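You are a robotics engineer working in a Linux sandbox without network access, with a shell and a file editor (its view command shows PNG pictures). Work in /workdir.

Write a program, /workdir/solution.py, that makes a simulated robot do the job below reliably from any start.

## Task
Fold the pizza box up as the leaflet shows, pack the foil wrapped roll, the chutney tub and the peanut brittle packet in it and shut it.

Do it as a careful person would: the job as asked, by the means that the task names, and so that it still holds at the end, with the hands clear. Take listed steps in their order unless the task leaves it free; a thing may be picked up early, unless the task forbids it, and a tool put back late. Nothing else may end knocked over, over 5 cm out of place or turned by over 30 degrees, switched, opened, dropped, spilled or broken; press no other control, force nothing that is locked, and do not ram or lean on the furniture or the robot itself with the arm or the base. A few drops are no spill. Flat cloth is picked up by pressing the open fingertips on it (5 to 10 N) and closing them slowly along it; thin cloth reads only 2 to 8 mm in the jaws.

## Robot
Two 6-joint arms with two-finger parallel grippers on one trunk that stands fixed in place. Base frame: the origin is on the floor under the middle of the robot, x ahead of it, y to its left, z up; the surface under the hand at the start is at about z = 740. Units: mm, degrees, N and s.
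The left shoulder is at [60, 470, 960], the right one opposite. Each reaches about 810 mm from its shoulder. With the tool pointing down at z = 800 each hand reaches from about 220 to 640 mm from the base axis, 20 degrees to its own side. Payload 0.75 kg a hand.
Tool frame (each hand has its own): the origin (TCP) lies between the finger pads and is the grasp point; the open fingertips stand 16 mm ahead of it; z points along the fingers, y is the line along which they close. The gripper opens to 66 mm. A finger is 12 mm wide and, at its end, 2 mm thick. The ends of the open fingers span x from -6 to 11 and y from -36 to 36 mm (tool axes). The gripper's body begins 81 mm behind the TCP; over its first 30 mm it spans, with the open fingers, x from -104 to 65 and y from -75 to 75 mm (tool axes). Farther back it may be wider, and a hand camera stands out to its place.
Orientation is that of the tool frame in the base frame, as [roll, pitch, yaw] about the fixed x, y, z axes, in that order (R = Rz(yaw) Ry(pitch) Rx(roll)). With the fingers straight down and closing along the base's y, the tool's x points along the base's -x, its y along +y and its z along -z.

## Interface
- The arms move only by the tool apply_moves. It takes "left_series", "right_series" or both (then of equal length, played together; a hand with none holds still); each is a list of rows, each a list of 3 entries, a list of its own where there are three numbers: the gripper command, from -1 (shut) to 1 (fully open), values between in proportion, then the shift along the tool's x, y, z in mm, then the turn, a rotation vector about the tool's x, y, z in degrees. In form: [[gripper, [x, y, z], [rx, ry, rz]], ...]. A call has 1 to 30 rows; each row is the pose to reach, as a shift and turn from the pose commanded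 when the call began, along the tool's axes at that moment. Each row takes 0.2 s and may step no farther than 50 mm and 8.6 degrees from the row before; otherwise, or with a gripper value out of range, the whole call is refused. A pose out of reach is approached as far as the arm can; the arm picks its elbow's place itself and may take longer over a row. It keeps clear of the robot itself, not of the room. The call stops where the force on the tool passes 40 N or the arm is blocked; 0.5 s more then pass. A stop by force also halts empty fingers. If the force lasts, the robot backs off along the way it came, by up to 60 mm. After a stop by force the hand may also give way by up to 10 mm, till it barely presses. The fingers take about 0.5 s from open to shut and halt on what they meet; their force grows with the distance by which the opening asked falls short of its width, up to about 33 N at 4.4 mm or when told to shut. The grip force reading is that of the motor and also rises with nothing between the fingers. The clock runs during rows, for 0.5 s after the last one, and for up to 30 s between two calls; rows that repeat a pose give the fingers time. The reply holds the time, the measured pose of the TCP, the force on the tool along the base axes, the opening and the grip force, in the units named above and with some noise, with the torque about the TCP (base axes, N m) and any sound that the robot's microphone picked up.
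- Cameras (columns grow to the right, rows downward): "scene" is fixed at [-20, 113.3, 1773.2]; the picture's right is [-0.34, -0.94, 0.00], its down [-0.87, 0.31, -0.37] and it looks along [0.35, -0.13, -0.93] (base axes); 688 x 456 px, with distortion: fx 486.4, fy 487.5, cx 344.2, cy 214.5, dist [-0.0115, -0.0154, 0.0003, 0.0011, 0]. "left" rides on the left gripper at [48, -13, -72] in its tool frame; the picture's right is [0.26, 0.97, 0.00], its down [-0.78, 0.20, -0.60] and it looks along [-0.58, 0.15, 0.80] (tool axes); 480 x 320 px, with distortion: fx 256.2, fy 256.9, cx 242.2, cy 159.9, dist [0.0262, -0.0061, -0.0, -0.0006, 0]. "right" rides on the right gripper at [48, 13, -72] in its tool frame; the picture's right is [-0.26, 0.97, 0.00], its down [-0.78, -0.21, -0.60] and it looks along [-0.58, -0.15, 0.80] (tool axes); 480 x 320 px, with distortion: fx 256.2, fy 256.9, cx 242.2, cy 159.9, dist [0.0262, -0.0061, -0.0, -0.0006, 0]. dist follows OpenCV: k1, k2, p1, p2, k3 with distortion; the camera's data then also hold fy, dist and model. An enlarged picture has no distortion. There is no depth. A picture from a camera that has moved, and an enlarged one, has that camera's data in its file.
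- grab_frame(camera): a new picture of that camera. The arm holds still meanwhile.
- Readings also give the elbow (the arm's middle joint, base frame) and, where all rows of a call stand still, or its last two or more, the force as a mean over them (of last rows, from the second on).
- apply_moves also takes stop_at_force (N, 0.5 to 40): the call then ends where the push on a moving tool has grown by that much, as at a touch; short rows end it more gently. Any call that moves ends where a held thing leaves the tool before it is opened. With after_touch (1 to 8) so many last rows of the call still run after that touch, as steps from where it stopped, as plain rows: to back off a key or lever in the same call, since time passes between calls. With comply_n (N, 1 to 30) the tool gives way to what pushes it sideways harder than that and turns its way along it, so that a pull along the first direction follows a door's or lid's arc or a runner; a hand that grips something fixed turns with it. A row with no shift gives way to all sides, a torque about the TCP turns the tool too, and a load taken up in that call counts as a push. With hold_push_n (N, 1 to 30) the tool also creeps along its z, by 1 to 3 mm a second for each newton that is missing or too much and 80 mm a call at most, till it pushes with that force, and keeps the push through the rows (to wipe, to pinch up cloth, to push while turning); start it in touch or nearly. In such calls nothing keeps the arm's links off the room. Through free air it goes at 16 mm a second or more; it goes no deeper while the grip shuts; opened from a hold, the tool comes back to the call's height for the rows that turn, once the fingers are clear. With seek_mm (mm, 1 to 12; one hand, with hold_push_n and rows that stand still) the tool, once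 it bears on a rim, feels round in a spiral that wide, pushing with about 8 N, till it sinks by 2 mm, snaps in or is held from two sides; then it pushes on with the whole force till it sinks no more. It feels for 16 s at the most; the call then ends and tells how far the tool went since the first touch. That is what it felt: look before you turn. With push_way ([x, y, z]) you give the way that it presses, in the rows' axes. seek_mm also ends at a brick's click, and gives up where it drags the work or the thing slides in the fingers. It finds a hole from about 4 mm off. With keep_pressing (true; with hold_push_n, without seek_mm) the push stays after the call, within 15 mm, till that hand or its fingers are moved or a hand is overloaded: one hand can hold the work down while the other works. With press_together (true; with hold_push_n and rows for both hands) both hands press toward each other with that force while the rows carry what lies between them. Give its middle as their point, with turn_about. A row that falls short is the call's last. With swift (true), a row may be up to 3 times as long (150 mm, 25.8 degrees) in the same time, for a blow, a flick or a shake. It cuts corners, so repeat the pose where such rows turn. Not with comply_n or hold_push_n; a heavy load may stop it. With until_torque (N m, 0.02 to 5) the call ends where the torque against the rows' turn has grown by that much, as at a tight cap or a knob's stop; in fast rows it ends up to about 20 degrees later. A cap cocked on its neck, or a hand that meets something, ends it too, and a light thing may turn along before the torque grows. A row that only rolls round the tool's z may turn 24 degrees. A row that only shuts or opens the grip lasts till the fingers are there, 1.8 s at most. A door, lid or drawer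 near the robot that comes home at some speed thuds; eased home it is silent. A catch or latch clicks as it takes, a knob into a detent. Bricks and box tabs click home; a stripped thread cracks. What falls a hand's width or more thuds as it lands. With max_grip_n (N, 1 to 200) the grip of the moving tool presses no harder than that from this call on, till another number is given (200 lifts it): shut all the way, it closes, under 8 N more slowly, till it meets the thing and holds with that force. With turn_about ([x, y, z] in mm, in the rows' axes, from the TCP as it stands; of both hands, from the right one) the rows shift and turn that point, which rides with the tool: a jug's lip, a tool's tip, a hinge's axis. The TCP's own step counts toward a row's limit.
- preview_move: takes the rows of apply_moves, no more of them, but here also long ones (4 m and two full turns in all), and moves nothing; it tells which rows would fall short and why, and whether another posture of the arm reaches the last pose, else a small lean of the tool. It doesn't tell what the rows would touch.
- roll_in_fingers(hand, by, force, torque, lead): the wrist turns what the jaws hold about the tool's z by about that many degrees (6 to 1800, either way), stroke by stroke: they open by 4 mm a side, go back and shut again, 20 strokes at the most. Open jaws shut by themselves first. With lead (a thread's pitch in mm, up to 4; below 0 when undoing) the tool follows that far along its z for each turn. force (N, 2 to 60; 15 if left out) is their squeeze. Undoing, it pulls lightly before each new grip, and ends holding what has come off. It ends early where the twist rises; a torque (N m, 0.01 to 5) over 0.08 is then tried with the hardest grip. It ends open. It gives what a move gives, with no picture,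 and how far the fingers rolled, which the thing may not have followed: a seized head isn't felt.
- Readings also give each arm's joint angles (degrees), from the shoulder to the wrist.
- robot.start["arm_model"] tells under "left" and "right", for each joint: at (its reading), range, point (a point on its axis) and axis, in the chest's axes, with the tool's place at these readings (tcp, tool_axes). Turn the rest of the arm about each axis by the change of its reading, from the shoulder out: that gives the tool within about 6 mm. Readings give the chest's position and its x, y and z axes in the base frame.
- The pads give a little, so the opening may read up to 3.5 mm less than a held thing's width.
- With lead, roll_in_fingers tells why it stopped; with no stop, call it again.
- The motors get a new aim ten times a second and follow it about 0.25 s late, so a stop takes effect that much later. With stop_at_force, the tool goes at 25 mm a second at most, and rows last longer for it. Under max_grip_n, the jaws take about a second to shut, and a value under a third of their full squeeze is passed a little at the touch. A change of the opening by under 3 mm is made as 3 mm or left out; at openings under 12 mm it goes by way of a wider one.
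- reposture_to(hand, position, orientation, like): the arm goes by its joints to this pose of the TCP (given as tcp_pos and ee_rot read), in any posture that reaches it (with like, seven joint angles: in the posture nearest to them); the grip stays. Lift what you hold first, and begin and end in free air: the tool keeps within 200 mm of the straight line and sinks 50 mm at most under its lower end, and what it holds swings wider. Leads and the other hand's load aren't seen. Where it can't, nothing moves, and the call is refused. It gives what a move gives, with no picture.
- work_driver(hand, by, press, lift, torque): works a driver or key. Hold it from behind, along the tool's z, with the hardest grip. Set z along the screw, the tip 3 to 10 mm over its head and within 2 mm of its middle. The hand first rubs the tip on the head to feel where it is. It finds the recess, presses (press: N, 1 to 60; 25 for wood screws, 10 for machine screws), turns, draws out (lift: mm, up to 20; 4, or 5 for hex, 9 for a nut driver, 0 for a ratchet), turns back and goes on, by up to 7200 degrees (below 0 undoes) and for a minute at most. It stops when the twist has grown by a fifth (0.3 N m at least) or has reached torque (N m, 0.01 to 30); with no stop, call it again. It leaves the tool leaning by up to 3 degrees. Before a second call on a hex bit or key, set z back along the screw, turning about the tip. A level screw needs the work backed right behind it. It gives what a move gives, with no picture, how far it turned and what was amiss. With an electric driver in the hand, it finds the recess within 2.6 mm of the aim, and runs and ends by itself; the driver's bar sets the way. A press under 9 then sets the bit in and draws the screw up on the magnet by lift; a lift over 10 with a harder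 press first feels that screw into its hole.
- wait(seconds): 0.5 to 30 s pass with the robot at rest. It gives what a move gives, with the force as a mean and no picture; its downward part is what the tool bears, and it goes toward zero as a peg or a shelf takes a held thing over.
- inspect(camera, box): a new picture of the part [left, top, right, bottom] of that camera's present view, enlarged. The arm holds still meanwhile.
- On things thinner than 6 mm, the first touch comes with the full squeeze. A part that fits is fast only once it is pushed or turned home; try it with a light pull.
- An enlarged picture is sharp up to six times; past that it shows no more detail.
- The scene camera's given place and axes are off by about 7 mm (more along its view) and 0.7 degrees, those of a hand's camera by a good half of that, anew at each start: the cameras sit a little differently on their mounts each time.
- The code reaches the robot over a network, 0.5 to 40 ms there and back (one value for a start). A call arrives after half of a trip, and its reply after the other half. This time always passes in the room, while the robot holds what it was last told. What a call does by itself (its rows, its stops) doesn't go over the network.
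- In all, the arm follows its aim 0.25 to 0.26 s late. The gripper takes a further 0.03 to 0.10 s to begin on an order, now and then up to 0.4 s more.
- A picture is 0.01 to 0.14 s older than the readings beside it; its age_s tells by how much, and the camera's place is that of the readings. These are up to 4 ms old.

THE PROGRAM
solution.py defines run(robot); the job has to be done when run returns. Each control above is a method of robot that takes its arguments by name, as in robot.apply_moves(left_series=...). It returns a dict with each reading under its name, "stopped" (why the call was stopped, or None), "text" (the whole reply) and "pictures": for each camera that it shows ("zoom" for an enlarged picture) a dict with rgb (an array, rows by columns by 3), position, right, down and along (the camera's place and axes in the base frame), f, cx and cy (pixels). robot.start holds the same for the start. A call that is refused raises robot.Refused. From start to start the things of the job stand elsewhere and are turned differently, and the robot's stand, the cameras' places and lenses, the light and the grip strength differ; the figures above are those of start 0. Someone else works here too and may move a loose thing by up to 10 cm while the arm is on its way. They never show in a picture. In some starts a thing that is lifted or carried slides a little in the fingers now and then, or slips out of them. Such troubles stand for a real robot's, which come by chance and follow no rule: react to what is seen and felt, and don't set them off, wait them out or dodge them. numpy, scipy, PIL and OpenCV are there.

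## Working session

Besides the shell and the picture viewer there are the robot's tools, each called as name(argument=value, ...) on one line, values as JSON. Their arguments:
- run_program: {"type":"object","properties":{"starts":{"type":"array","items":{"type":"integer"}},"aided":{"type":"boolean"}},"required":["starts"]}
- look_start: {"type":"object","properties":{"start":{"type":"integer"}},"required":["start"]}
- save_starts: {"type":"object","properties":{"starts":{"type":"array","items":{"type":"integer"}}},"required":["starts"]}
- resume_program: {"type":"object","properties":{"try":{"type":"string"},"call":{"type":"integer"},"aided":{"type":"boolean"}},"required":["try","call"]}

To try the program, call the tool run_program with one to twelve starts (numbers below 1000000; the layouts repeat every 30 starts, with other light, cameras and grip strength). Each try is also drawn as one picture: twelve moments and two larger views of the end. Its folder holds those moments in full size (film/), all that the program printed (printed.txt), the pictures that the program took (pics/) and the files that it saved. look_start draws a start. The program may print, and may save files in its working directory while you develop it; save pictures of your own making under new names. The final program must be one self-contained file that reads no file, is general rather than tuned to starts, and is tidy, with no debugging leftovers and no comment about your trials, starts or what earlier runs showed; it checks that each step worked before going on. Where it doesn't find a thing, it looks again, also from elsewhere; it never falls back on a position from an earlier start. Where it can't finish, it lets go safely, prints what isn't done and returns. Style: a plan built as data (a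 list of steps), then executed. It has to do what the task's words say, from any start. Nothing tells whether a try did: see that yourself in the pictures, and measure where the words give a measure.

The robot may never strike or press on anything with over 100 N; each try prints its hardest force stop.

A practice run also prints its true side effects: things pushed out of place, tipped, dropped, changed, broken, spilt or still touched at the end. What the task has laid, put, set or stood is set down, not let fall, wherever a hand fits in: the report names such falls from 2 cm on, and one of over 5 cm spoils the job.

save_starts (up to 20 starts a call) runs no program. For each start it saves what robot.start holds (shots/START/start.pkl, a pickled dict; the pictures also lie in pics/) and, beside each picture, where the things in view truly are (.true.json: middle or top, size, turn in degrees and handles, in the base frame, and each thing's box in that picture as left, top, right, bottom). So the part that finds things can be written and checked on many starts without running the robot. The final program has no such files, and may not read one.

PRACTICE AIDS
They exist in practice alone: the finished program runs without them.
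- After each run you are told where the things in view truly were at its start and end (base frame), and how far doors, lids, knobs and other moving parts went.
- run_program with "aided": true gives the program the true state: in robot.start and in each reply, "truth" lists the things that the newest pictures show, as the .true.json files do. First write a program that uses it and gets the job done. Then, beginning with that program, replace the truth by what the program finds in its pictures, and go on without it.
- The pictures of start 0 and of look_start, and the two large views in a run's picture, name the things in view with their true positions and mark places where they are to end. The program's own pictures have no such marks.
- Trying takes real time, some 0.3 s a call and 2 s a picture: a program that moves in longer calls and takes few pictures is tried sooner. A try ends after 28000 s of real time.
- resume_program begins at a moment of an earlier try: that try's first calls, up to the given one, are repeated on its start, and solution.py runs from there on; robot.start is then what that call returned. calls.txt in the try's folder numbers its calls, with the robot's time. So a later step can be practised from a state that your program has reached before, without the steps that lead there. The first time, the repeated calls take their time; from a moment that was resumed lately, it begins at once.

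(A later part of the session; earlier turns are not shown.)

run_program(starts=[114,115,116,117,118,119,120,121,122,123,124,125])

```text
start 114: the program ran to its end; ended at 1880 s after 869 calls; force stops 0; side effects: none; picture: runs/116_start114/film.png
truly, at the start (base frame, mm): pizza box middle [281.0, -78.0, 741.0], turned 151.0 degrees; foil wrapped roll middle [471.0, 251.0, 752.0], turned -129.0 degrees; pizza box inside top [280.0, -80.0, 743.0], turned 151.0 degrees; chutney tub middle [356.0, 196.0, 752.0], turned 119.0 degrees; peanut brittle packet middle [355.0, 297.0, 749.0], turned -48.0 degrees; pizza box left side middle [375.0, -130.0, 741.0], turned to -0.0 degrees (shut 90.0, open 0.0); pizza box front wall middle [334.0, 20.0, 741.0], turned to -0.0 degrees (shut 90.0, open 0.0); pizza box left front ear middle [428.0, -31.0, 741.0], turned to -0.0 degrees (shut 90.0, open 0.0); pizza box wall top middle [348.0, 45.0, 741.0], turned to -0.0 degrees (shut 90.0, open 0.0); pizza box inner wall middle [362.0, 70.0, 741.0], turned to -0.0 degrees (shut 90.0, open 0.0); pizza box right side middle [187.0, -27.0, 741.0], turned to -0.0 degrees (shut 90.0, open 0.0); pizza box right front ear middle [241.0, 72.0, 741.0], turned to -0.0 degrees (shut 90.0, open 0.0); pizza box back wall middle [227.0, -177.0, 741.0], turned to -0.0 degrees (shut 90.0, open 0.0); pizza box left back ear middle [321.0, -228.0, 741.0], turned to 0.0 degrees (shut 90.0, open 0.0); leaflet middle [694.0, -60.0, 873.0], turned -85.0 degrees; pizza box lid middle [175.0, -271.0, 741.0], turned to -0.0 degrees (shut 90.0, open 0.0)
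truly, at the end (base frame, mm): pizza box middle [367.0, 45.0, 741.0], turned -179.0 degrees; pizza box wall top middle [366.0, 128.0, 792.0], turned to 93.7 degrees (shut 90.0, open 0.0); pizza box right front ear middle [314.0, 127.0, 767.0], turned to 89.6 degrees (shut 90.0, open 0.0)
truly, parts that move: pizza box left side turns from 90 (shut) to 0 (open) degrees: -0 at the start, -0 to 141.4 on the way, 89.7 at the end; pizza box front wall turns from 90 (shut) to 0 (open) degrees: -0 at the start, -0.2 to 90.6 on the way, 89.5 at the end; pizza box left front ear turns from 90 (shut) to 0 (open) degrees: -0 at the start, -14.1 to 143.2 on the way, 89.6 at the end; pizza box wall top turns from 90 (shut) to 0 (open) degrees: -0 at the start, -0.6 to 93.8 on the way, 93.7 at the end; pizza box inner wall turns from 90 (shut) to 0 (open) degrees: -0 at the start, -0 to 141.6 on the way, 86.7 at the end; pizza box right side turns from 90 (shut) to 0 (open) degrees: -0 at the start, -0 to 139.6 on the way, 89.7 at the end; pizza box right front ear turns from 90 (shut) to 0 (open) degrees: -0 at the start, -10.3 to 144.4 on the way, 89.6 at the end; pizza box back wall turns from 90 (shut) to 0 (open) degrees: -0 at the start, -1.2 to 90.5 on the way, 88.1 at the end
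The box is folded, packed and shut.

start 115: the program ran to its end; ended at 1895 s after 870 calls; force stops 1, the hardest at 40 N; side effects: none; picture: runs/116_start115/film.png
truly, at the start (base frame, mm): pizza box middle [417.0, -176.0, 741.0], turned 159.0 degrees; foil wrapped roll middle [504.0, 83.0, 752.0], turned 129.0 degrees; pizza box inside top [417.0, -177.0, 743.0], turned 159.0 degrees; chutney tub middle [408.0, 104.0, 752.0], turned -179.0 degrees; peanut brittle packet middle [314.0, 142.0, 749.0], turned 40.0 degrees; pizza box right side middle [317.0, -138.0, 741.0], turned to -0.0 degrees (shut 90.0, open 0.0); pizza box right front ear middle [357.0, -33.0, 741.0], turned to -0.0 degrees (shut 90.0, open 0.0); pizza box right back ear middle [278.0, -243.0, 741.0], turned to 0.0 degrees (shut 90.0, open 0.0); pizza box front wall middle [457.0, -71.0, 741.0], turned to -0.0 degrees (shut 90.0, open 0.0); pizza box wall top middle [467.0, -44.0, 741.0], turned to -0.0 degrees (shut 90.0, open 0.0); pizza box back wall middle [378.0, -281.0, 741.0], turned to -0.0 degrees (shut 90.0, open 0.0); pizza box inner wall middle [477.0, -17.0, 741.0], turned to -0.0 degrees (shut 90.0, open 0.0); pizza box left side middle [517.0, -214.0, 741.0], turned to -0.0 degrees (shut 90.0, open 0.0); pizza box left front ear middle [557.0, -108.0, 741.0], turned to -0.0 degrees (shut 90.0, open 0.0); pizza box right lid wing middle [248.0, -350.0, 741.0], turned to 0.0 degrees (shut 90.0, open 0.0); pizza box left back ear middle [478.0, -318.0, 741.0], turned to 0.0 degrees (shut 90.0, open 0.0)
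truly, at the end (base frame, mm): pizza box wall top middle [372.0, 128.0, 792.0], turned to 92.6 degrees (shut 90.0, open 0.0); pizza box front wall middle [372.0, 131.0, 767.0], turned to 89.5 degrees (shut 90.0, open 0.0); pizza box inner wall middle [372.0, 125.0, 767.0], turned to 87.9 degrees (shut 90.0, open 0.0)
truly, parts that move: pizza box right side turns from 90 (shut) to 0 (open) degrees: -0 at the start, -0 to 139.8 on the way, 89.6 at the end; pizza box right front ear turns from 90 (shut) to 0 (open) degrees: -0 at the start, -10.8 to 141.3 on the way, 89.6 at the end; pizza box right back ear turns from 90 (shut) to 0 (open) degrees: 0 at the start, -10.8 to 145.1 on the way, 89.6 at the end; pizza box front wall turns from 90 (shut) to 0 (open) degrees: -0 at the start, -0.3 to 90.6 on the way, 89.5 at the end; pizza box wall top turns from 90 (shut) to 0 (open) degrees: -0 at the start, -0.7 to 92.6 on the way, 92.6 at the end; pizza box back wall turns from 90 (shut) to 0 (open) degrees: -0 at the start, -1.2 to 90.5 on the way, 87.5 at the end; pizza box inner wall turns from 90 (shut) to 0 (open) degrees: -0 at the start, -0 to 138.9 on the way, 87.9 at the end; pizza box left side turns from 90 (shut) to 0 (open) degrees: -0 at the start, -0 to 140.7 on the way, 89.6 at the end
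The box is folded, packed and shut.

start 116: the program ran to its end; ended at 1852 s after 839 calls; force stops 0; side effects: none; picture: runs/116_start116/film.png
truly, at the start (base frame, mm): pizza box middle [329.0, -214.0, 741.0], turned -160.0 degrees; foil wrapped roll middle [396.0, 201.0, 752.0], turned -18.0 degrees; pizza box inside top [329.0, -215.0, 743.0], turned -160.0 degrees; chutney tub middle [408.0, 110.0, 752.0], turned 10.0 degrees; peanut brittle packet middle [278.0, 49.0, 749.0], turned -115.0 degrees; pizza box left side middle [429.0, -177.0, 741.0], turned to -0.0 degrees (shut 90.0, open 0.0); pizza box back wall middle [368.0, -319.0, 741.0], turned to -0.0 degrees (shut 90.0, open 0.0); pizza box front wall middle [290.0, -109.0, 741.0], turned to -0.0 degrees (shut 90.0, open 0.0); pizza box left back ear middle [468.0, -281.0, 741.0], turned to 0.0 degrees (shut 90.0, open 0.0); pizza box left front ear middle [390.0, -71.0, 741.0], turned to -0.0 degrees (shut 90.0, open 0.0); pizza box right side middle [228.0, -251.0, 741.0], turned to -0.0 degrees (shut 90.0, open 0.0); pizza box wall top middle [280.0, -81.0, 741.0], turned to -0.0 degrees (shut 90.0, open 0.0); pizza box inner wall middle [270.0, -55.0, 741.0], turned to -0.0 degrees (shut 90.0, open 0.0); pizza box right back ear middle [267.0, -356.0, 741.0], turned to 0.0 degrees (shut 90.0, open 0.0); pizza box right front ear middle [189.0, -146.0, 741.0], turned to -0.0 degrees (shut 90.0, open 0.0); pizza box lid middle [405.0, -419.0, 741.0], turned to 0.0 degrees (shut 90.0, open 0.0)
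truly, at the end (base frame, mm): pizza box middle [368.0, 58.0, 741.0], turned -180.0 degrees; pizza box wall top middle [368.0, 141.0, 792.0], turned to 93.6 degrees (shut 90.0, open 0.0); pizza box front wall middle [368.0, 144.0, 767.0], turned to 89.5 degrees (shut 90.0, open 0.0); pizza box inner wall middle [368.0, 138.0, 767.0], turned to 86.9 degrees (shut 90.0, open 0.0); pizza box lid flap middle [368.0, 133.0, 771.0], turned to 85.9 degrees (shut 90.0, open 0.0)
truly, parts that move: pizza box left side turns from 90 (shut) to 0 (open) degrees: -0 at the start, -0 to 141.2 on the way, 89.6 at the end; pizza box back wall turns from 90 (shut) to 0 (open) degrees: -0 at the start, -1.2 to 90.5 on the way, 87.7 at the end; pizza box front wall turns from 90 (shut) to 0 (open) degrees: -0 at the start, -0.2 to 90.6 on the way, 89.5 at the end; pizza box left back ear turns from 90 (shut) to 0 (open) degrees: 0 at the start, -13.7 to 144.1 on the way, 89.4 at the end; pizza box left front ear turns from 90 (shut) to 0 (open) degrees: -0 at the start, -13.7 to 143.6 on the way, 89.6 at the end; pizza box right side turns from 90 (shut) to 0 (open) degrees: -0 at the start, -0 to 141.7 on the way, 89.6 at the end; pizza box wall top turns from 90 (shut) to 0 (open) degrees: -0 at the start, -0.5 to 93.6 on the way, 93.6 at the end; pizza box inner wall turns from 90 (shut) to 0 (open) degrees: -0 at the start, -0 to 142.6 on the way, 86.9 at the end
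The box is folded, packed and shut.

start 117: the program ran to its end; ended at 1856 s after 853 calls; force stops 0; side effects: none; picture: runs/116_start117/film.png
truly, at the start (base frame, mm): pizza box middle [355.0, -112.0, 741.0], turned 155.0 degrees; foil wrapped roll middle [389.0, 127.0, 752.0], turned 9.0 degrees; pizza box inside top [354.0, -113.0, 743.0], turned 155.0 degrees; chutney tub middle [283.0, 153.0, 752.0], turned -80.0 degrees; peanut brittle packet middle [356.0, 308.0, 749.0], turned -29.0 degrees; pizza box right side middle [257.0, -67.0, 741.0], turned to -0.0 degrees (shut 90.0, open 0.0); pizza box right back ear middle [211.0, -169.0, 741.0], turned to 0.0 degrees (shut 90.0, open 0.0); pizza box right front ear middle [304.0, 35.0, 741.0], turned to -0.0 degrees (shut 90.0, open 0.0); pizza box back wall middle [308.0, -214.0, 741.0], turned to -0.0 degrees (shut 90.0, open 0.0); pizza box front wall middle [402.0, -10.0, 741.0], turned to -0.0 degrees (shut 90.0, open 0.0); pizza box wall top middle [414.0, 17.0, 741.0], turned to -0.0 degrees (shut 90.0, open 0.0); pizza box inner wall middle [425.0, 43.0, 741.0], turned to -0.0 degrees (shut 90.0, open 0.0); pizza box left side middle [452.0, -156.0, 741.0], turned to -0.0 degrees (shut 90.0, open 0.0); pizza box right lid wing middle [174.0, -274.0, 741.0], turned to 0.0 degrees (shut 90.0, open 0.0); pizza box left back ear middle [406.0, -258.0, 741.0], turned to 0.0 degrees (shut 90.0, open 0.0); pizza box left front ear middle [499.0, -54.0, 741.0], turned to -0.0 degrees (shut 90.0, open 0.0)
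truly, at the end (base frame, mm): pizza box middle [371.0, 44.0, 741.0], turned 180.0 degrees; pizza box wall top middle [371.0, 128.0, 793.0], turned to 90.4 degrees (shut 90.0, open 0.0); pizza box front wall middle [371.0, 131.0, 767.0], turned to 89.5 degrees (shut 90.0, open 0.0)
truly, parts that move: pizza box right side turns from 90 (shut) to 0 (open) degrees: -0 at the start, -0 to 142 on the way, 89.3 at the end; pizza box right back ear turns from 90 (shut) to 0 (open) degrees: 0 at the start, -15.8 to 146.8 on the way, 89.5 at the end; pizza box right front ear turns from 90 (shut) to 0 (open) degrees: -0 at the start, -15.9 to 142.5 on the way, 89.6 at the end; pizza box back wall turns from 90 (shut) to 0 (open) degrees: -0 at the start, -1.2 to 90.5 on the way, 88.2 at the end; pizza box front wall turns from 90 (shut) to 0 (open) degrees: -0 at the start, -0.2 to 90.6 on the way, 89.5 at the end; pizza box wall top turns from 90 (shut) to 0 (open) degrees: -0 at the start, -0.5 to 92.4 on the way, 90.4 at the end; pizza box inner wall turns from 90 (shut) to 0 (open) degrees: -0 at the start, -0 to 140.8 on the way, 90.1 at the end; pizza box left side turns from 90 (shut) to 0 (open) degrees: -0 at the start, -0 to 140 on the way, 89.3 at the end
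The box is folded, packed and shut.

start 118: the program ran to its end; ended at 1812 s after 844 calls; force stops 0; side effects: none; picture: runs/116_start118/film.png
truly, at the start (base frame, mm): pizza box middle [367.0, -97.0, 741.0], turned -177.0 degrees; foil wrapped roll middle [512.0, 101.0, 752.0], turned -179.0 degrees; pizza box inside top [367.0, -98.0, 743.0], turned -177.0 degrees; chutney tub middle [312.0, 159.0, 752.0], turned 116.0 degrees; peanut brittle packet middle [435.0, 197.0, 749.0], turned -161.0 degrees; pizza box right side middle [260.0, -103.0, 741.0], turned to -0.0 degrees (shut 90.0, open 0.0); pizza box front wall middle [361.0, 15.0, 741.0], turned to -0.0 degrees (shut 90.0, open 0.0); pizza box back wall middle [374.0, -209.0, 741.0], turned to -0.0 degrees (shut 90.0, open 0.0); pizza box right front ear middle [254.0, 9.0, 741.0], turned to -0.0 degrees (shut 90.0, open 0.0); pizza box right back ear middle [267.0, -214.0, 741.0], turned to 0.0 degrees (shut 90.0, open 0.0); pizza box left side middle [474.0, -91.0, 741.0], turned to -0.0 degrees (shut 90.0, open 0.0); pizza box wall top middle [359.0, 44.0, 741.0], turned to -0.0 degrees (shut 90.0, open 0.0); pizza box inner wall middle [357.0, 73.0, 741.0], turned to -0.0 degrees (shut 90.0, open 0.0); pizza box left front ear middle [467.0, 22.0, 741.0], turned to -0.0 degrees (shut 90.0, open 0.0); pizza box left back ear middle [480.0, -202.0, 741.0], turned to 0.0 degrees (shut 90.0, open 0.0); pizza box lid middle [380.0, -316.0, 741.0], turned to 0.0 degrees (shut 90.0, open 0.0)
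truly, at the end (base frame, mm): pizza box middle [373.0, 44.0, 741.0], turned 179.0 degrees; pizza box wall top middle [374.0, 127.0, 792.0], turned to 93.2 degrees (shut 90.0, open 0.0); pizza box right front ear middle [321.0, 128.0, 767.0], turned to 89.6 degrees (shut 90.0, open 0.0); pizza box front wall middle [374.0, 131.0, 767.0], turned to 89.5 degrees (shut 90.0, open 0.0)
truly, parts that move: pizza box right side turns from 90 (shut) to 0 (open) degrees: -0 at the start, -0 to 141.3 on the way, 89.6 at the end; pizza box front wall turns from 90 (shut) to 0 (open) degrees: -0 at the start, -0.2 to 90.6 on the way, 89.5 at the end; pizza box back wall turns from 90 (shut) to 0 (open) degrees: -0 at the start, -1.2 to 90.5 on the way, 87.6 at the end; pizza box right front ear turns from 90 (shut) to 0 (open) degrees: -0 at the start, -13.9 to 143.6 on the way, 89.6 at the end; pizza box right back ear turns from 90 (shut) to 0 (open) degrees: 0 at the start, -13.9 to 147.4 on the way, 89.4 at the end; pizza box left side turns from 90 (shut) to 0 (open) degrees: -0 at the start, -0 to 139.6 on the way, 89.6 at the end; pizza box wall top turns from 90 (shut) to 0 (open) degrees: -0 at the start, -0.4 to 94 on the way, 93.2 at the end; pizza box inner wall turns from 90 (shut) to 0 (open) degrees: -0 at the start, -0 to 142.2 on the way, 87.3 at the end
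The box is folded, packed and shut.

start 119: the program ran to its end; ended at 2007 s after 923 calls; force stops 0; side effects: none; picture: runs/116_start119/film.png
truly, at the start (base frame, mm): pizza box middle [294.0, -30.0, 741.0], turned -149.0 degrees; foil wrapped roll middle [474.0, 162.0, 752.0], turned -54.0 degrees; pizza box inside top [295.0, -31.0, 743.0], turned -149.0 degrees; chutney tub middle [312.0, 227.0, 752.0], turned 164.0 degrees; peanut brittle packet middle [353.0, 382.0, 749.0], turned -144.0 degrees; pizza box left side middle [386.0, 25.0, 741.0], turned to -0.0 degrees (shut 90.0, open 0.0); pizza box back wall middle [351.0, -127.0, 741.0], turned to -0.0 degrees (shut 90.0, open 0.0); pizza box left back ear middle [443.0, -72.0, 741.0], turned to 0.0 degrees (shut 90.0, open 0.0); pizza box front wall middle [237.0, 67.0, 741.0], turned to -0.0 degrees (shut 90.0, open 0.0); pizza box left front ear middle [329.0, 121.0, 741.0], turned to -0.0 degrees (shut 90.0, open 0.0); pizza box right side middle [201.0, -84.0, 741.0], turned to -0.0 degrees (shut 90.0, open 0.0); pizza box wall top middle [222.0, 92.0, 741.0], turned to -0.0 degrees (shut 90.0, open 0.0); pizza box right back ear middle [259.0, -181.0, 741.0], turned to 0.0 degrees (shut 90.0, open 0.0); pizza box inner wall middle [207.0, 116.0, 741.0], turned to -0.0 degrees (shut 90.0, open 0.0); pizza box lid middle [405.0, -219.0, 741.0], turned to 0.0 degrees (shut 90.0, open 0.0); pizza box left lid wing middle [490.0, -172.0, 741.0], turned to 0.0 degrees (shut 90.0, open 0.0)
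truly, at the end (base frame, mm): pizza box middle [365.0, 47.0, 741.0], turned 180.0 degrees; pizza box wall top middle [365.0, 130.0, 792.0], turned to 93.9 degrees (shut 90.0, open 0.0); pizza box right front ear middle [313.0, 130.0, 767.0], turned to 89.6 degrees (shut 90.0, open 0.0); pizza box front wall middle [365.0, 134.0, 767.0], turned to 89.5 degrees (shut 90.0, open 0.0)
truly, parts that move: pizza box left side turns from 90 (shut) to 0 (open) degrees: -0 at the start, -0 to 140.6 on the way, 89.7 at the end; pizza box back wall turns from 90 (shut) to 0 (open) degrees: -0 at the start, -1.2 to 90.5 on the way, 87.5 at the end; pizza box left back ear turns from 90 (shut) to 0 (open) degrees: 0 at the start, -12.4 to 145.7 on the way, 89.4 at the end; pizza box front wall turns from 90 (shut) to 0 (open) degrees: -0 at the start, -0.2 to 90.7 on the way, 89.5 at the end; pizza box left front ear turns from 90 (shut) to 0 (open) degrees: -0 at the start, -12.5 to 142 on the way, 89.6 at the end; pizza box right side turns from 90 (shut) to 0 (open) degrees: -0 at the start, -0 to 137.2 on the way, 89.7 at the end; pizza box wall top turns from 90 (shut) to 0 (open) degrees: -0 at the start, -0.7 to 93.9 on the way, 93.9 at the end; pizza box right back ear turns from 90 (shut) to 0 (open) degrees: 0 at the start, -5.4 to 146.1 on the way, 89.4 at the end
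The box is folded, packed and shut.

start 120: the program ran to its end; ended at 1759 s after 821 calls; force stops 0; side effects: none; picture: runs/116_start120/film.png
truly, at the start (base frame, mm): pizza box middle [356.0, -111.0, 741.0], turned -177.0 degrees; foil wrapped roll middle [491.0, 125.0, 752.0], turned 137.0 degrees; pizza box inside top [356.0, -113.0, 743.0], turned -177.0 degrees; chutney tub middle [352.0, 148.0, 752.0], turned 148.0 degrees; peanut brittle packet middle [301.0, 288.0, 749.0], turned 51.0 degrees; pizza box right side middle [249.0, -117.0, 741.0], turned to -0.0 degrees (shut 90.0, open 0.0); pizza box front wall middle [350.0, 1.0, 741.0], turned to -0.0 degrees (shut 90.0, open 0.0); pizza box left side middle [463.0, -105.0, 741.0], turned to -0.0 degrees (shut 90.0, open 0.0); pizza box back wall middle [362.0, -223.0, 741.0], turned to -0.0 degrees (shut 90.0, open 0.0); pizza box wall top middle [349.0, 30.0, 741.0], turned to -0.0 degrees (shut 90.0, open 0.0); pizza box right front ear middle [243.0, -4.0, 741.0], turned to -0.0 degrees (shut 90.0, open 0.0); pizza box right back ear middle [255.0, -228.0, 741.0], turned to 0.0 degrees (shut 90.0, open 0.0); pizza box left front ear middle [457.0, 7.0, 741.0], turned to -0.0 degrees (shut 90.0, open 0.0); pizza box inner wall middle [347.0, 58.0, 741.0], turned to -0.0 degrees (shut 90.0, open 0.0); pizza box left back ear middle [469.0, -217.0, 741.0], turned to 0.0 degrees (shut 90.0, open 0.0); pizza box lid middle [367.0, -330.0, 741.0], turned to 0.0 degrees (shut 90.0, open 0.0)
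truly, at the end (base frame, mm): pizza box middle [381.0, 47.0, 741.0], turned -180.0 degrees; pizza box wall top middle [381.0, 130.0, 792.0], turned to 91.3 degrees (shut 90.0, open 0.0); pizza box right front ear middle [329.0, 130.0, 767.0], turned to 89.6 degrees (shut 90.0, open 0.0); pizza box front wall middle [381.0, 134.0, 767.0], turned to 89.5 degrees (shut 90.0, open 0.0)
truly, parts that move: pizza box right side turns from 90 (shut) to 0 (open) degrees: -0 at the start, -0 to 140.4 on the way, 89.4 at the end; pizza box front wall turns from 90 (shut) to 0 (open) degrees: -0 at the start, -0.2 to 90.6 on the way, 89.5 at the end; pizza box left side turns from 90 (shut) to 0 (open) degrees: -0 at the start, -0 to 139.5 on the way, 89.4 at the end; pizza box back wall turns from 90 (shut) to 0 (open) degrees: -0 at the start, -1.4 to 90.5 on the way, 87.6 at the end; pizza box wall top turns from 90 (shut) to 0 (open) degrees: -0 at the start, -0.5 to 91.3 on the way, 91.3 at the end; pizza box right front ear turns from 90 (shut) to 0 (open) degrees: -0 at the start, -12.1 to 143.7 on the way, 89.6 at the end; pizza box right back ear turns from 90 (shut) to 0 (open) degrees: 0 at the start, -12.1 to 145.8 on the way, 89.8 at the end; pizza box left front ear turns from 90 (shut) to 0 (open) degrees: -0 at the start, -10 to 143.4 on the way, 89.6 at the end
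The box is folded, packed and shut.

start 121: the program ran to its end; ended at 1750 s after 806 calls; force stops 0; side effects: none; picture: runs/116_start121/film.png
truly, at the start (base frame, mm): pizza box middle [364.0, -181.0, 741.0], turned 177.0 degrees; foil wrapped roll middle [472.0, 162.0, 752.0], turned -88.0 degrees; pizza box inside top [364.0, -183.0, 743.0], turned 177.0 degrees; chutney tub middle [500.0, 32.0, 752.0], turned -2.0 degrees; peanut brittle packet middle [233.0, 72.0, 749.0], turned -178.0 degrees; pizza box inner wall middle [372.0, -12.0, 741.0], turned to -0.0 degrees (shut 90.0, open 0.0); pizza box right front ear middle [262.0, -64.0, 741.0], turned to -0.0 degrees (shut 90.0, open 0.0); pizza box right side middle [257.0, -176.0, 741.0], turned to -0.0 degrees (shut 90.0, open 0.0); pizza box wall top middle [371.0, -40.0, 741.0], turned to -0.0 degrees (shut 90.0, open 0.0); pizza box front wall middle [369.0, -69.0, 741.0], turned to -0.0 degrees (shut 90.0, open 0.0); pizza box right back ear middle [252.0, -288.0, 741.0], turned to 0.0 degrees (shut 90.0, open 0.0); pizza box left front ear middle [476.0, -74.0, 741.0], turned to -0.0 degrees (shut 90.0, open 0.0); pizza box back wall middle [358.0, -294.0, 741.0], turned to -0.0 degrees (shut 90.0, open 0.0); pizza box left side middle [471.0, -187.0, 741.0], turned to -0.0 degrees (shut 90.0, open 0.0); pizza box left back ear middle [465.0, -298.0, 741.0], turned to 0.0 degrees (shut 90.0, open 0.0); pizza box right lid wing middle [256.0, -399.0, 741.0], turned to 0.0 degrees (shut 90.0, open 0.0)
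truly, at the end (base frame, mm): pizza box wall top middle [370.0, 125.0, 792.0], turned to 92.5 degrees (shut 90.0, open 0.0); pizza box front wall middle [370.0, 128.0, 767.0], turned to 89.5 degrees (shut 90.0, open 0.0)
truly, parts that move: pizza box inner wall turns from 90 (shut) to 0 (open) degrees: -0 at the start, -0 to 141.9 on the way, 88 at the end; pizza box right front ear turns from 90 (shut) to 0 (open) degrees: -0 at the start, -13.2 to 144.9 on the way, 89.6 at the end; pizza box right side turns from 90 (shut) to 0 (open) degrees: -0 at the start, -0 to 141 on the way, 89.5 at the end; pizza box wall top turns from 90 (shut) to 0 (open) degrees: -0 at the start, -0.4 to 94.5 on the way, 92.5 at the end; pizza box front wall turns from 90 (shut) to 0 (open) degrees: -0 at the start, -0.2 to 90.6 on the way, 89.5 at the end; pizza box right back ear turns from 90 (shut) to 0 (open) degrees: 0 at the start, -13.2 to 144.2 on the way, 89.6 at the end; pizza box left front ear turns from 90 (shut) to 0 (open) degrees: -0 at the start, -17 to 145.1 on the way, 89.6 at the end; pizza box back wall turns from 90 (shut) to 0 (open) degrees: -0 at the start, -1.1 to 90.5 on the way, 87.5 at the end
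The box is folded, packed and shut.

start 122: the program ran to its end; ended at 1936 s after 903 calls; force stops 0; side effects: none; picture: runs/116_start122/film.png
truly, at the start (base frame, mm): pizza box middle [301.0, -276.0, 741.0], turned 173.0 degrees; foil wrapped roll middle [419.0, 8.0, 752.0], turned -118.0 degrees; pizza box inside top [301.0, -278.0, 743.0], turned 173.0 degrees; chutney tub middle [257.0, 2.0, 752.0], turned -86.0 degrees; peanut brittle packet middle [300.0, 86.0, 749.0], turned 60.0 degrees; pizza box left back ear middle [395.0, -400.0, 741.0], turned to 0.0 degrees (shut 90.0, open 0.0); pizza box left side middle [408.0, -289.0, 741.0], turned to -0.0 degrees (shut 90.0, open 0.0); leaflet middle [686.0, -363.0, 873.0], turned -97.0 degrees; pizza box left lid wing middle [372.0, -509.0, 741.0], turned to 0.0 degrees (shut 90.0, open 0.0); pizza box back wall middle [288.0, -388.0, 741.0], turned to -0.0 degrees (shut 90.0, open 0.0); pizza box inner wall middle [321.0, -108.0, 741.0], turned to -0.0 degrees (shut 90.0, open 0.0); pizza box left front ear middle [420.0, -177.0, 741.0], turned to -0.0 degrees (shut 90.0, open 0.0); pizza box wall top middle [317.0, -136.0, 741.0], turned to -0.0 degrees (shut 90.0, open 0.0); pizza box lid middle [276.0, -494.0, 741.0], turned to 0.0 degrees (shut 90.0, open 0.0); pizza box front wall middle [314.0, -165.0, 741.0], turned to -0.0 degrees (shut 90.0, open 0.0); pizza box right front ear middle [208.0, -152.0, 741.0], turned to -0.0 degrees (shut 90.0, open 0.0)
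truly, at the end (base frame, mm): pizza box wall top middle [378.0, 126.0, 792.0], turned to 91.3 degrees (shut 90.0, open 0.0); pizza box right front ear middle [326.0, 127.0, 767.0], turned to 89.6 degrees (shut 90.0, open 0.0); pizza box front wall middle [378.0, 129.0, 767.0], turned to 89.5 degrees (shut 90.0, open 0.0)
truly, parts that move: pizza box left back ear turns from 90 (shut) to 0 (open) degrees: 0 at the start, -10.6 to 146.1 on the way, 89.5 at the end; pizza box left side turns from 90 (shut) to 0 (open) degrees: -0 at the start, -0 to 139.7 on the way, 89.4 at the end; pizza box left lid wing turns from 90 (shut) to 0 (open) degrees: 0 at the start, 0 to 152.6 on the way, 89.1 at the end; pizza box back wall turns from 90 (shut) to 0 (open) degrees: -0 at the start, -1.2 to 90.5 on the way, 87.5 at the end; pizza box inner wall turns from 90 (shut) to 0 (open) degrees: -0 at the start, -0 to 140.3 on the way, 89.2 at the end; pizza box left front ear turns from 90 (shut) to 0 (open) degrees: -0 at the start, -10.6 to 146.9 on the way, 89.6 at the end; pizza box wall top turns from 90 (shut) to 0 (open) degrees: -0 at the start, -0.6 to 92.3 on the way, 91.3 at the end; pizza box lid turns from 90 (shut) to 0 (open) degrees: 0 at the start, -1.3 to 92.6 on the way, 92.5 at the end
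The box is folded, packed and shut.

start 123: the program ran to its end; ended at 1755 s after 811 calls; force stops 0; side effects: none; picture: runs/116_start123/film.png
truly, at the start (base frame, mm): pizza box middle [326.0, -250.0, 741.0], turned -177.0 degrees; foil wrapped roll middle [435.0, -7.0, 752.0], turned 173.0 degrees; pizza box inside top [326.0, -251.0, 743.0], turned -177.0 degrees; chutney tub middle [355.0, 229.0, 752.0], turned 129.0 degrees; peanut brittle packet middle [533.0, 137.0, 749.0], turned 122.0 degrees; pizza box left side middle [433.0, -244.0, 741.0], turned to -0.0 degrees (shut 90.0, open 0.0); pizza box left front ear middle [427.0, -132.0, 741.0], turned to -0.0 degrees (shut 90.0, open 0.0); pizza box left back ear middle [439.0, -356.0, 741.0], turned to 0.0 degrees (shut 90.0, open 0.0); pizza box front wall middle [321.0, -137.0, 741.0], turned to -0.0 degrees (shut 90.0, open 0.0); pizza box back wall middle [332.0, -362.0, 741.0], turned to -0.0 degrees (shut 90.0, open 0.0); pizza box wall top middle [319.0, -109.0, 741.0], turned to -0.0 degrees (shut 90.0, open 0.0); pizza box inner wall middle [318.0, -80.0, 741.0], turned to -0.0 degrees (shut 90.0, open 0.0); pizza box right side middle [219.0, -255.0, 741.0], turned to -0.0 degrees (shut 90.0, open 0.0); pizza box right front ear middle [214.0, -143.0, 741.0], turned to -0.0 degrees (shut 90.0, open 0.0); pizza box left lid wing middle [434.0, -467.0, 741.0], turned to 0.0 degrees (shut 90.0, open 0.0); pizza box lid middle [337.0, -469.0, 741.0], turned to 0.0 degrees (shut 90.0, open 0.0)
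truly, at the end (base frame, mm): pizza box wall top middle [379.0, 135.0, 792.0], turned to 92.5 degrees (shut 90.0, open 0.0); pizza box front wall middle [379.0, 138.0, 767.0], turned to 89.5 degrees (shut 90.0, open 0.0); drip dish middle [293.0, 872.0, 746.0], turned -90.0 degrees
truly, parts that move: pizza box left side turns from 90 (shut) to 0 (open) degrees: -0 at the start, -0 to 140.7 on the way, 89.5 at the end; pizza box left front ear turns from 90 (shut) to 0 (open) degrees: -0 at the start, -12.6 to 145.1 on the way, 89.6 at the end; pizza box left back ear turns from 90 (shut) to 0 (open) degrees: 0 at the start, -12.5 to 145.4 on the way, 89.5 at the end; pizza box front wall turns from 90 (shut) to 0 (open) degrees: -0 at the start, -0.2 to 90.6 on the way, 89.5 at the end; pizza box back wall turns from 90 (shut) to 0 (open) degrees: -0 at the start, -1.1 to 90.5 on the way, 88.9 at the end; pizza box wall top turns from 90 (shut) to 0 (open) degrees: -0 at the start, -0.5 to 93.9 on the way, 92.5 at the end; pizza box inner wall turns from 90 (shut) to 0 (open) degrees: -0 at the start, -0 to 143.9 on the way, 88 at the end; pizza box right side turns from 90 (shut) to 0 (open) degrees: -0 at the start, -0 to 141.8 on the way, 89.5 at the end
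The box is folded, packed and shut.

start 124: the program ran to its end; ended at 1900 s after 852 calls; force stops 0; side effects: none; picture: runs/116_start124/film.png
truly, at the start (base frame, mm): pizza box middle [395.0, -26.0, 741.0], turned -158.0 degrees; foil wrapped roll middle [476.0, 176.0, 752.0], turned 156.0 degrees; pizza box inside top [396.0, -28.0, 743.0], turned -158.0 degrees; chutney tub middle [561.0, 263.0, 752.0], turned -104.0 degrees; peanut brittle packet middle [408.0, 330.0, 749.0], turned -124.0 degrees; pizza box right side middle [296.0, -66.0, 741.0], turned to -0.0 degrees (shut 90.0, open 0.0); pizza box right back ear middle [337.0, -169.0, 741.0], turned to 0.0 degrees (shut 90.0, open 0.0); pizza box back wall middle [437.0, -130.0, 741.0], turned to -0.0 degrees (shut 90.0, open 0.0); pizza box right front ear middle [254.0, 39.0, 741.0], turned to -0.0 degrees (shut 90.0, open 0.0); pizza box front wall middle [354.0, 78.0, 741.0], turned to -0.0 degrees (shut 90.0, open 0.0); pizza box wall top middle [343.0, 105.0, 741.0], turned to -0.0 degrees (shut 90.0, open 0.0); pizza box left side middle [495.0, 14.0, 741.0], turned to -0.0 degrees (shut 90.0, open 0.0); pizza box inner wall middle [332.0, 132.0, 741.0], turned to -0.0 degrees (shut 90.0, open 0.0); pizza box left back ear middle [536.0, -90.0, 741.0], turned to 0.0 degrees (shut 90.0, open 0.0); pizza box left front ear middle [453.0, 118.0, 741.0], turned to -0.0 degrees (shut 90.0, open 0.0); pizza box right lid wing middle [387.0, -269.0, 741.0], turned to 0.0 degrees (shut 90.0, open 0.0)
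truly, at the end (base frame, mm): pizza box middle [369.0, 40.0, 741.0], turned 179.0 degrees; pizza box wall top middle [370.0, 123.0, 792.0], turned to 91.1 degrees (shut 90.0, open 0.0); pizza box right front ear middle [318.0, 124.0, 767.0], turned to 89.6 degrees (shut 90.0, open 0.0); pizza box front wall middle [370.0, 126.0, 767.0], turned to 89.5 degrees (shut 90.0, open 0.0)
truly, parts that move: pizza box right side turns from 90 (shut) to 0 (open) degrees: -0 at the start, -0 to 140.6 on the way, 89.3 at the end; pizza box right back ear turns from 90 (shut) to 0 (open) degrees: 0 at the start, -12.3 to 145 on the way, 89.7 at the end; pizza box back wall turns from 90 (shut) to 0 (open) degrees: -0 at the start, -1.6 to 90.5 on the way, 87.5 at the end; pizza box right front ear turns from 90 (shut) to 0 (open) degrees: -0 at the start, -12.3 to 142.4 on the way, 89.6 at the end; pizza box front wall turns from 90 (shut) to 0 (open) degrees: -0 at the start, -0.2 to 90.6 on the way, 89.5 at the end; pizza box wall top turns from 90 (shut) to 0 (open) degrees: -0 at the start, -0.7 to 94.5 on the way, 91.1 at the end; pizza box left side turns from 90 (shut) to 0 (open) degrees: -0 at the start, -0 to 141.7 on the way, 89.3 at the end; pizza box inner wall turns from 90 (shut) to 0 (open) degrees: -0 at the start, -0 to 143.9 on the way, 89.4 at the end
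The box is folded, packed and shut.

start 125: the program ran to its end; ended at 1794 s after 805 calls; force stops 0; side effects: none; picture: runs/116_start125/film.png
truly, at the start (base frame, mm): pizza box middle [360.0, -133.0, 741.0], turned -157.0 degrees; foil wrapped roll middle [238.0, 164.0, 752.0], turned 86.0 degrees; pizza box inside top [361.0, -135.0, 743.0], turned -157.0 degrees; chutney tub middle [522.0, 68.0, 752.0], turned 86.0 degrees; peanut brittle packet middle [430.0, 229.0, 749.0], turned -8.0 degrees; pizza box inner wall middle [293.0, 22.0, 741.0], turned to -0.0 degrees (shut 90.0, open 0.0); pizza box right front ear middle [218.0, -72.0, 741.0], turned to -0.0 degrees (shut 90.0, open 0.0); pizza box front wall middle [316.0, -30.0, 741.0], turned to -0.0 degrees (shut 90.0, open 0.0); pizza box wall top middle [305.0, -4.0, 741.0], turned to -0.0 degrees (shut 90.0, open 0.0); pizza box left front ear middle [414.0, 12.0, 741.0], turned to -0.0 degrees (shut 90.0, open 0.0); pizza box right side middle [262.0, -176.0, 741.0], turned to -0.0 degrees (shut 90.0, open 0.0); pizza box left side middle [459.0, -91.0, 741.0], turned to -0.0 degrees (shut 90.0, open 0.0); pizza box right back ear middle [306.0, -278.0, 741.0], turned to 0.0 degrees (shut 90.0, open 0.0); pizza box back wall middle [405.0, -237.0, 741.0], turned to -0.0 degrees (shut 90.0, open 0.0); pizza box left back ear middle [503.0, -194.0, 741.0], turned to 0.0 degrees (shut 90.0, open 0.0); pizza box right lid wing middle [359.0, -376.0, 741.0], turned to 0.0 degrees (shut 90.0, open 0.0)
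truly, at the end (base frame, mm): pizza box middle [365.0, 45.0, 741.0], turned 179.0 degrees; pizza box wall top middle [366.0, 128.0, 792.0], turned to 92.2 degrees (shut 90.0, open 0.0); pizza box right front ear middle [314.0, 129.0, 767.0], turned to 89.6 degrees (shut 90.0, open 0.0)
truly, parts that move: pizza box inner wall turns from 90 (shut) to 0 (open) degrees: -0 at the start, -0 to 141.9 on the way, 88.3 at the end; pizza box right front ear turns from 90 (shut) to 0 (open) degrees: -0 at the start, -13.5 to 144.1 on the way, 89.6 at the end; pizza box front wall turns from 90 (shut) to 0 (open) degrees: -0 at the start, -0.2 to 90.6 on the way, 89.5 at the end; pizza box wall top turns from 90 (shut) to 0 (open) degrees: -0 at the start, -0.7 to 93.4 on the way, 92.2 at the end; pizza box left front ear turns from 90 (shut) to 0 (open) degrees: -0 at the start, -14.5 to 142.7 on the way, 89.6 at the end; pizza box right side turns from 90 (shut) to 0 (open) degrees: -0 at the start, -0 to 141.1 on the way, 89.5 at the end; pizza box left side turns from 90 (shut) to 0 (open) degrees: -0 at the start, -0 to 141.6 on the way, 89.5 at the end; pizza box right back ear turns from 90 (shut) to 0 (open) degrees: 0 at the start, -13.4 to 146.7 on the way, 89.4 at the end
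The box is folded, packed and shut.
```

```bash
cd /workdir && cat > tmp/ends.py <<'E'
import sys,glob,cv2,numpy as np,os
run=sys.argv[1]; P=[];Q=[]
for d in sorted(glob.glob(f'runs/{run}_start*')):
    L=sorted(glob.glob(d+'/pics/*_left.png'),key=lambda f:int(os.path.basename(f).split('_')[0]))
    for out,f in((P,L[-2]),(Q,L[-1])):
        im=cv2.resize(cv2.imread(f),(390,260)); cv2.putText(im,d.split('start')[1],(4,20),0,.7,(255,255,255),2); out.append(im)
for name,A in(('packed',P),('shut',Q)):
    while len(A)%4: A.append(np.zeros_like(A[0]))
    cv2.imwrite(f'tmp/{name}.png',np.vstack([np.hstack(A[i:i+4]) for i in range(0,len(A),4)]))
E
python3 tmp/ends.py 116
```

```text
(no output)
```

View /workdir/tmp/packed.png

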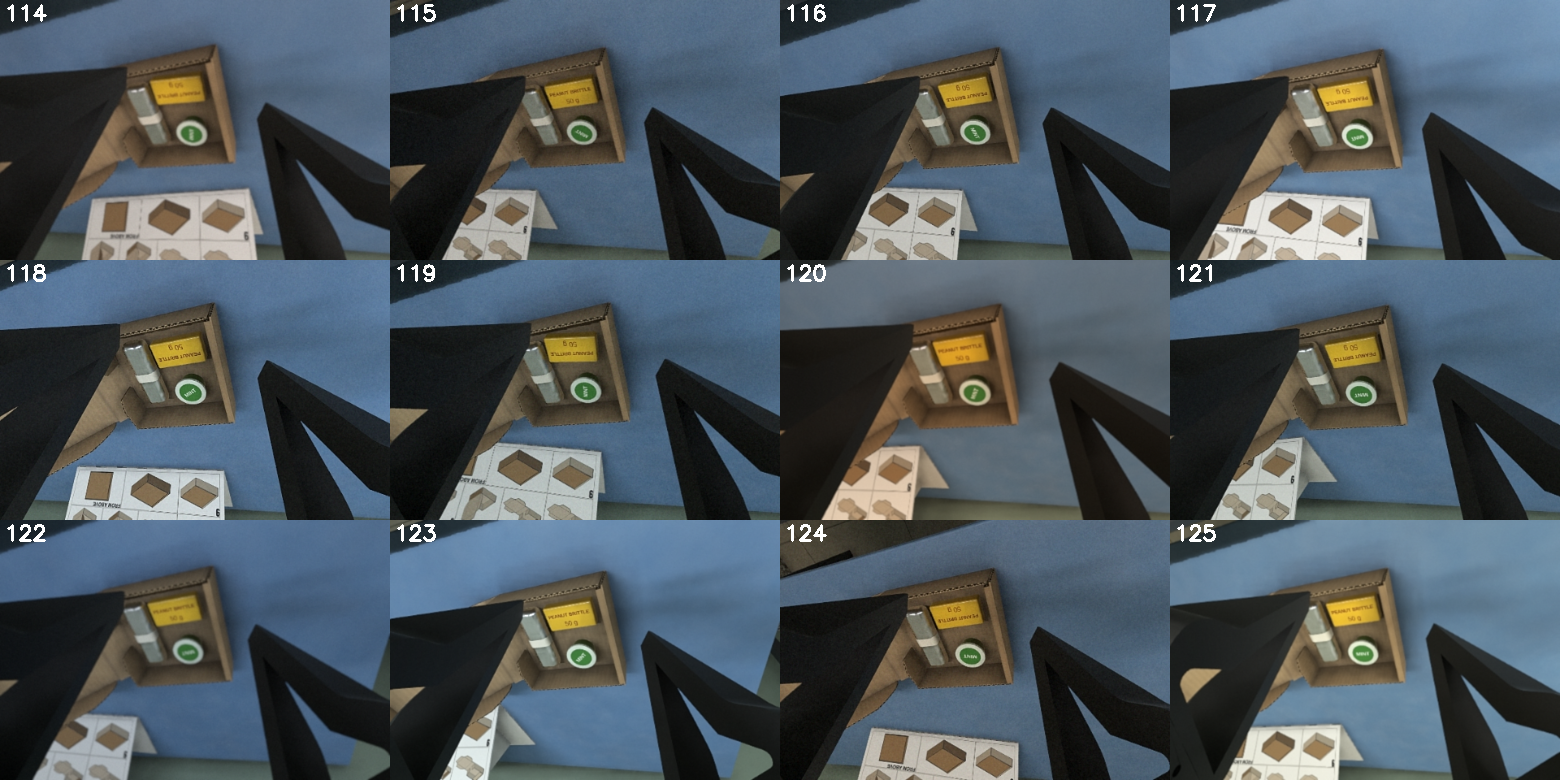

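View /workdir/tmp/shut.png

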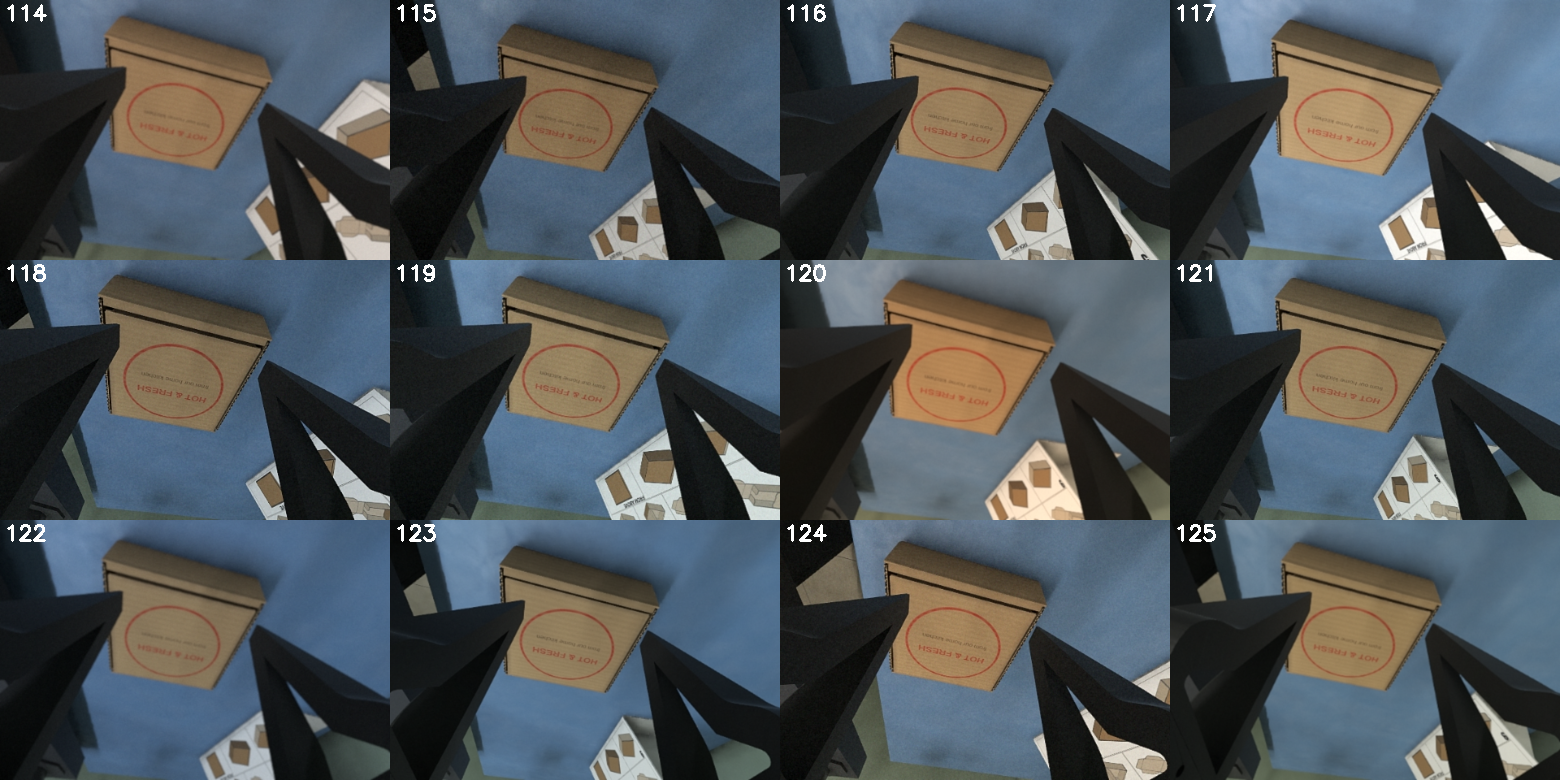

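```bash
cd /workdir
cat > tmp/seq.py <<'E'
import sys,glob,os,re
for d in sorted(glob.glob(f'runs/{sys.argv[1]}_start*')):
    L=sorted((int(os.path.basename(f).split('_')[0]),os.path.basename(f).split('_')[1][0].upper()) for f in glob.glob(d+'/pics/*.png'))
    s=''.join(k for n,k in L if n>0)
    print(d.split('start')[1],s)
E
python3 tmp/seq.py 116; python3 tmp/seq.py 115 | grep -E "^(61|96|110)"
```

```text
114 SZLLLRRRZSSLSSZZZLLLRRRZLZZLZRZRZZRZZRZRZRZZRZRZZRZZZRZZLZZZLZZLZZLZSSSZZRZRZZZRZRZRZZRZRZRZZRZZZZZZSLZLSLZLSLZLZZLZZ
115 SZLLLRRRZSLSSLSSLLSZZZZLLLRRRZLZLZRZRZRZZZRZRZRZRZZRZZRZZLZZZLZZLZZLZSSSZZRZRZZRZZZRZRZZRZRZRZZRZZZZZZSLZLSLZLSLZLZZLZZ
116 SZLLLRRRZSLSSLSSLSZZLLLRRRZLZLZRZRZZZRZRZRZRZZRZZRZZLZZZLZZLZZLZSSSZZRZRZZRZZRZRZRZZRZRZRZRZZZRZZZZZSLZLSLZLSLZLZZLZZ
117 SZLLLRRRZSLLSLSLSLSLZZZLLLRRRZLZLZRZRZRZZZRZRZRZZRZZRZZLZZZLZZLZZLZSLSLSLZZRZRZZZRZRZRZZRZRZRZZRZZZZZZSLLZLSLLZLSLLZLZZLZZ
118 SZLLLRRRZSLSSLSSLLSZLLLRRRZLZLZRZRZZRZZRZRZRZRZZRZZZRZZLZZZLZZLZZLZSSSZZRZRZZZRZRZRZRZZRZRZRZZRZZZZZZSLZLSLZLSLZLZZLZZ
119 SZLLLRRRZSLSSSZZZZZZLLLRRRZLZLZRZRZRZRZRZZZRZRZRZRZRZZRZZZRZZLZZZLZZLZZLZSSSZZRZRZZZRZRZRZRZRZZRZRZRZZRZZZZZZSLZLSLZLSLZLZZLZZ
120 SZLLLRRRZSLZSLSSLSSZLLLRRRZLZLZRZRZZRZZRZRZZRZZRZZLZZZLZZLZZLZSSSZZRZRZZRZZRZRZRZRZZRZRZRZZRZZZZZZZZSLZLSLZLSLZLZZLZZ
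121 SZLLLRRRZSLSSLSSLLSZLLLRRRZLZLZRZRZZRZZRZRZZRZZZRZZLZZZLZZLZZLZSSSZZRZRZZZRZZRZRZZRZRZRZZRZZZZZZSLZLSLZLSLZLZZLZZ
122 SZLLLRRRZSLSSLSSLSZLLLRRRZLZZZLZRZRZZRZZRZRZZRZZZRZZLZZZLZZLZZLZSLSSSZZRZRZZZRZRZRZRZRZZRZZRZRZRZZRZZZZZZSLZLSLZLSLZLZZLZZ
123 SZLLLRRRZSLSSSLSZLLLRRRZLZZLZRZRZZRZZRZRZZRZZRZZLZZZLZZLZZLZSSSZZRZRZZRZRZRZRZRZZZRZRZRZZRZZZZZZSLZLSLZLSLZLZZLZZ
124 SZLLLRRRZSLSSSZZZZZZZZLLLRRRZLZLZRZRZZRZZRZRZZRZZZRZZLZZZLZZLZZLZSSSZZRZRZZZRZRZRZRZZRZRZRZZRZZZZZZSLZLSLZLSLZLZZLZZ
125 SZLLLRRRZSLSSLSSZZZZLLLRRRZLZLZRZRZZRZZRZRZZRZZRZZLZZZLZZLZZLZSSSZZRZRZZRZZRZRZRZZRZRZRZZRZZZZZZSLZLSLZLSLZLZZLZZ
110 SZLLLRRRZSLSSLSSLLSZZLLLRRRZLZLZRZRZZRZZRZRZZRZZRZZLZZZLZZLZZLZSSSZZRZRZZRZRZRZZRZRZRZZRZZZZZZSLZLSLZLSLLZLZZLZZ
61 SZLLLRRRZSLSLSLLSLSLLZSLLSLZLLLRRRZLZLZRZRZRZZZRZZRZRZZRZZZRZZLZZZLZZLZZLZSLSLSLZZRZRZZRZZRZRZRZRZZRZZRZRZRZZRZZZZZZSLZLSLLZLSLLZLZZLZZ
96 SZLLLRRRZSLZSLSLSLSSLLSLZZLLLRRRZLZLZRZRZRZZZRZRZRZRZZRZZZRZZLZZZLZZLZZLZSLSSLZZRZRZZZRZRZRZRZZRZRZRZZRZZZZZZSLLZLSLZLSLLZLZZLZZ
```

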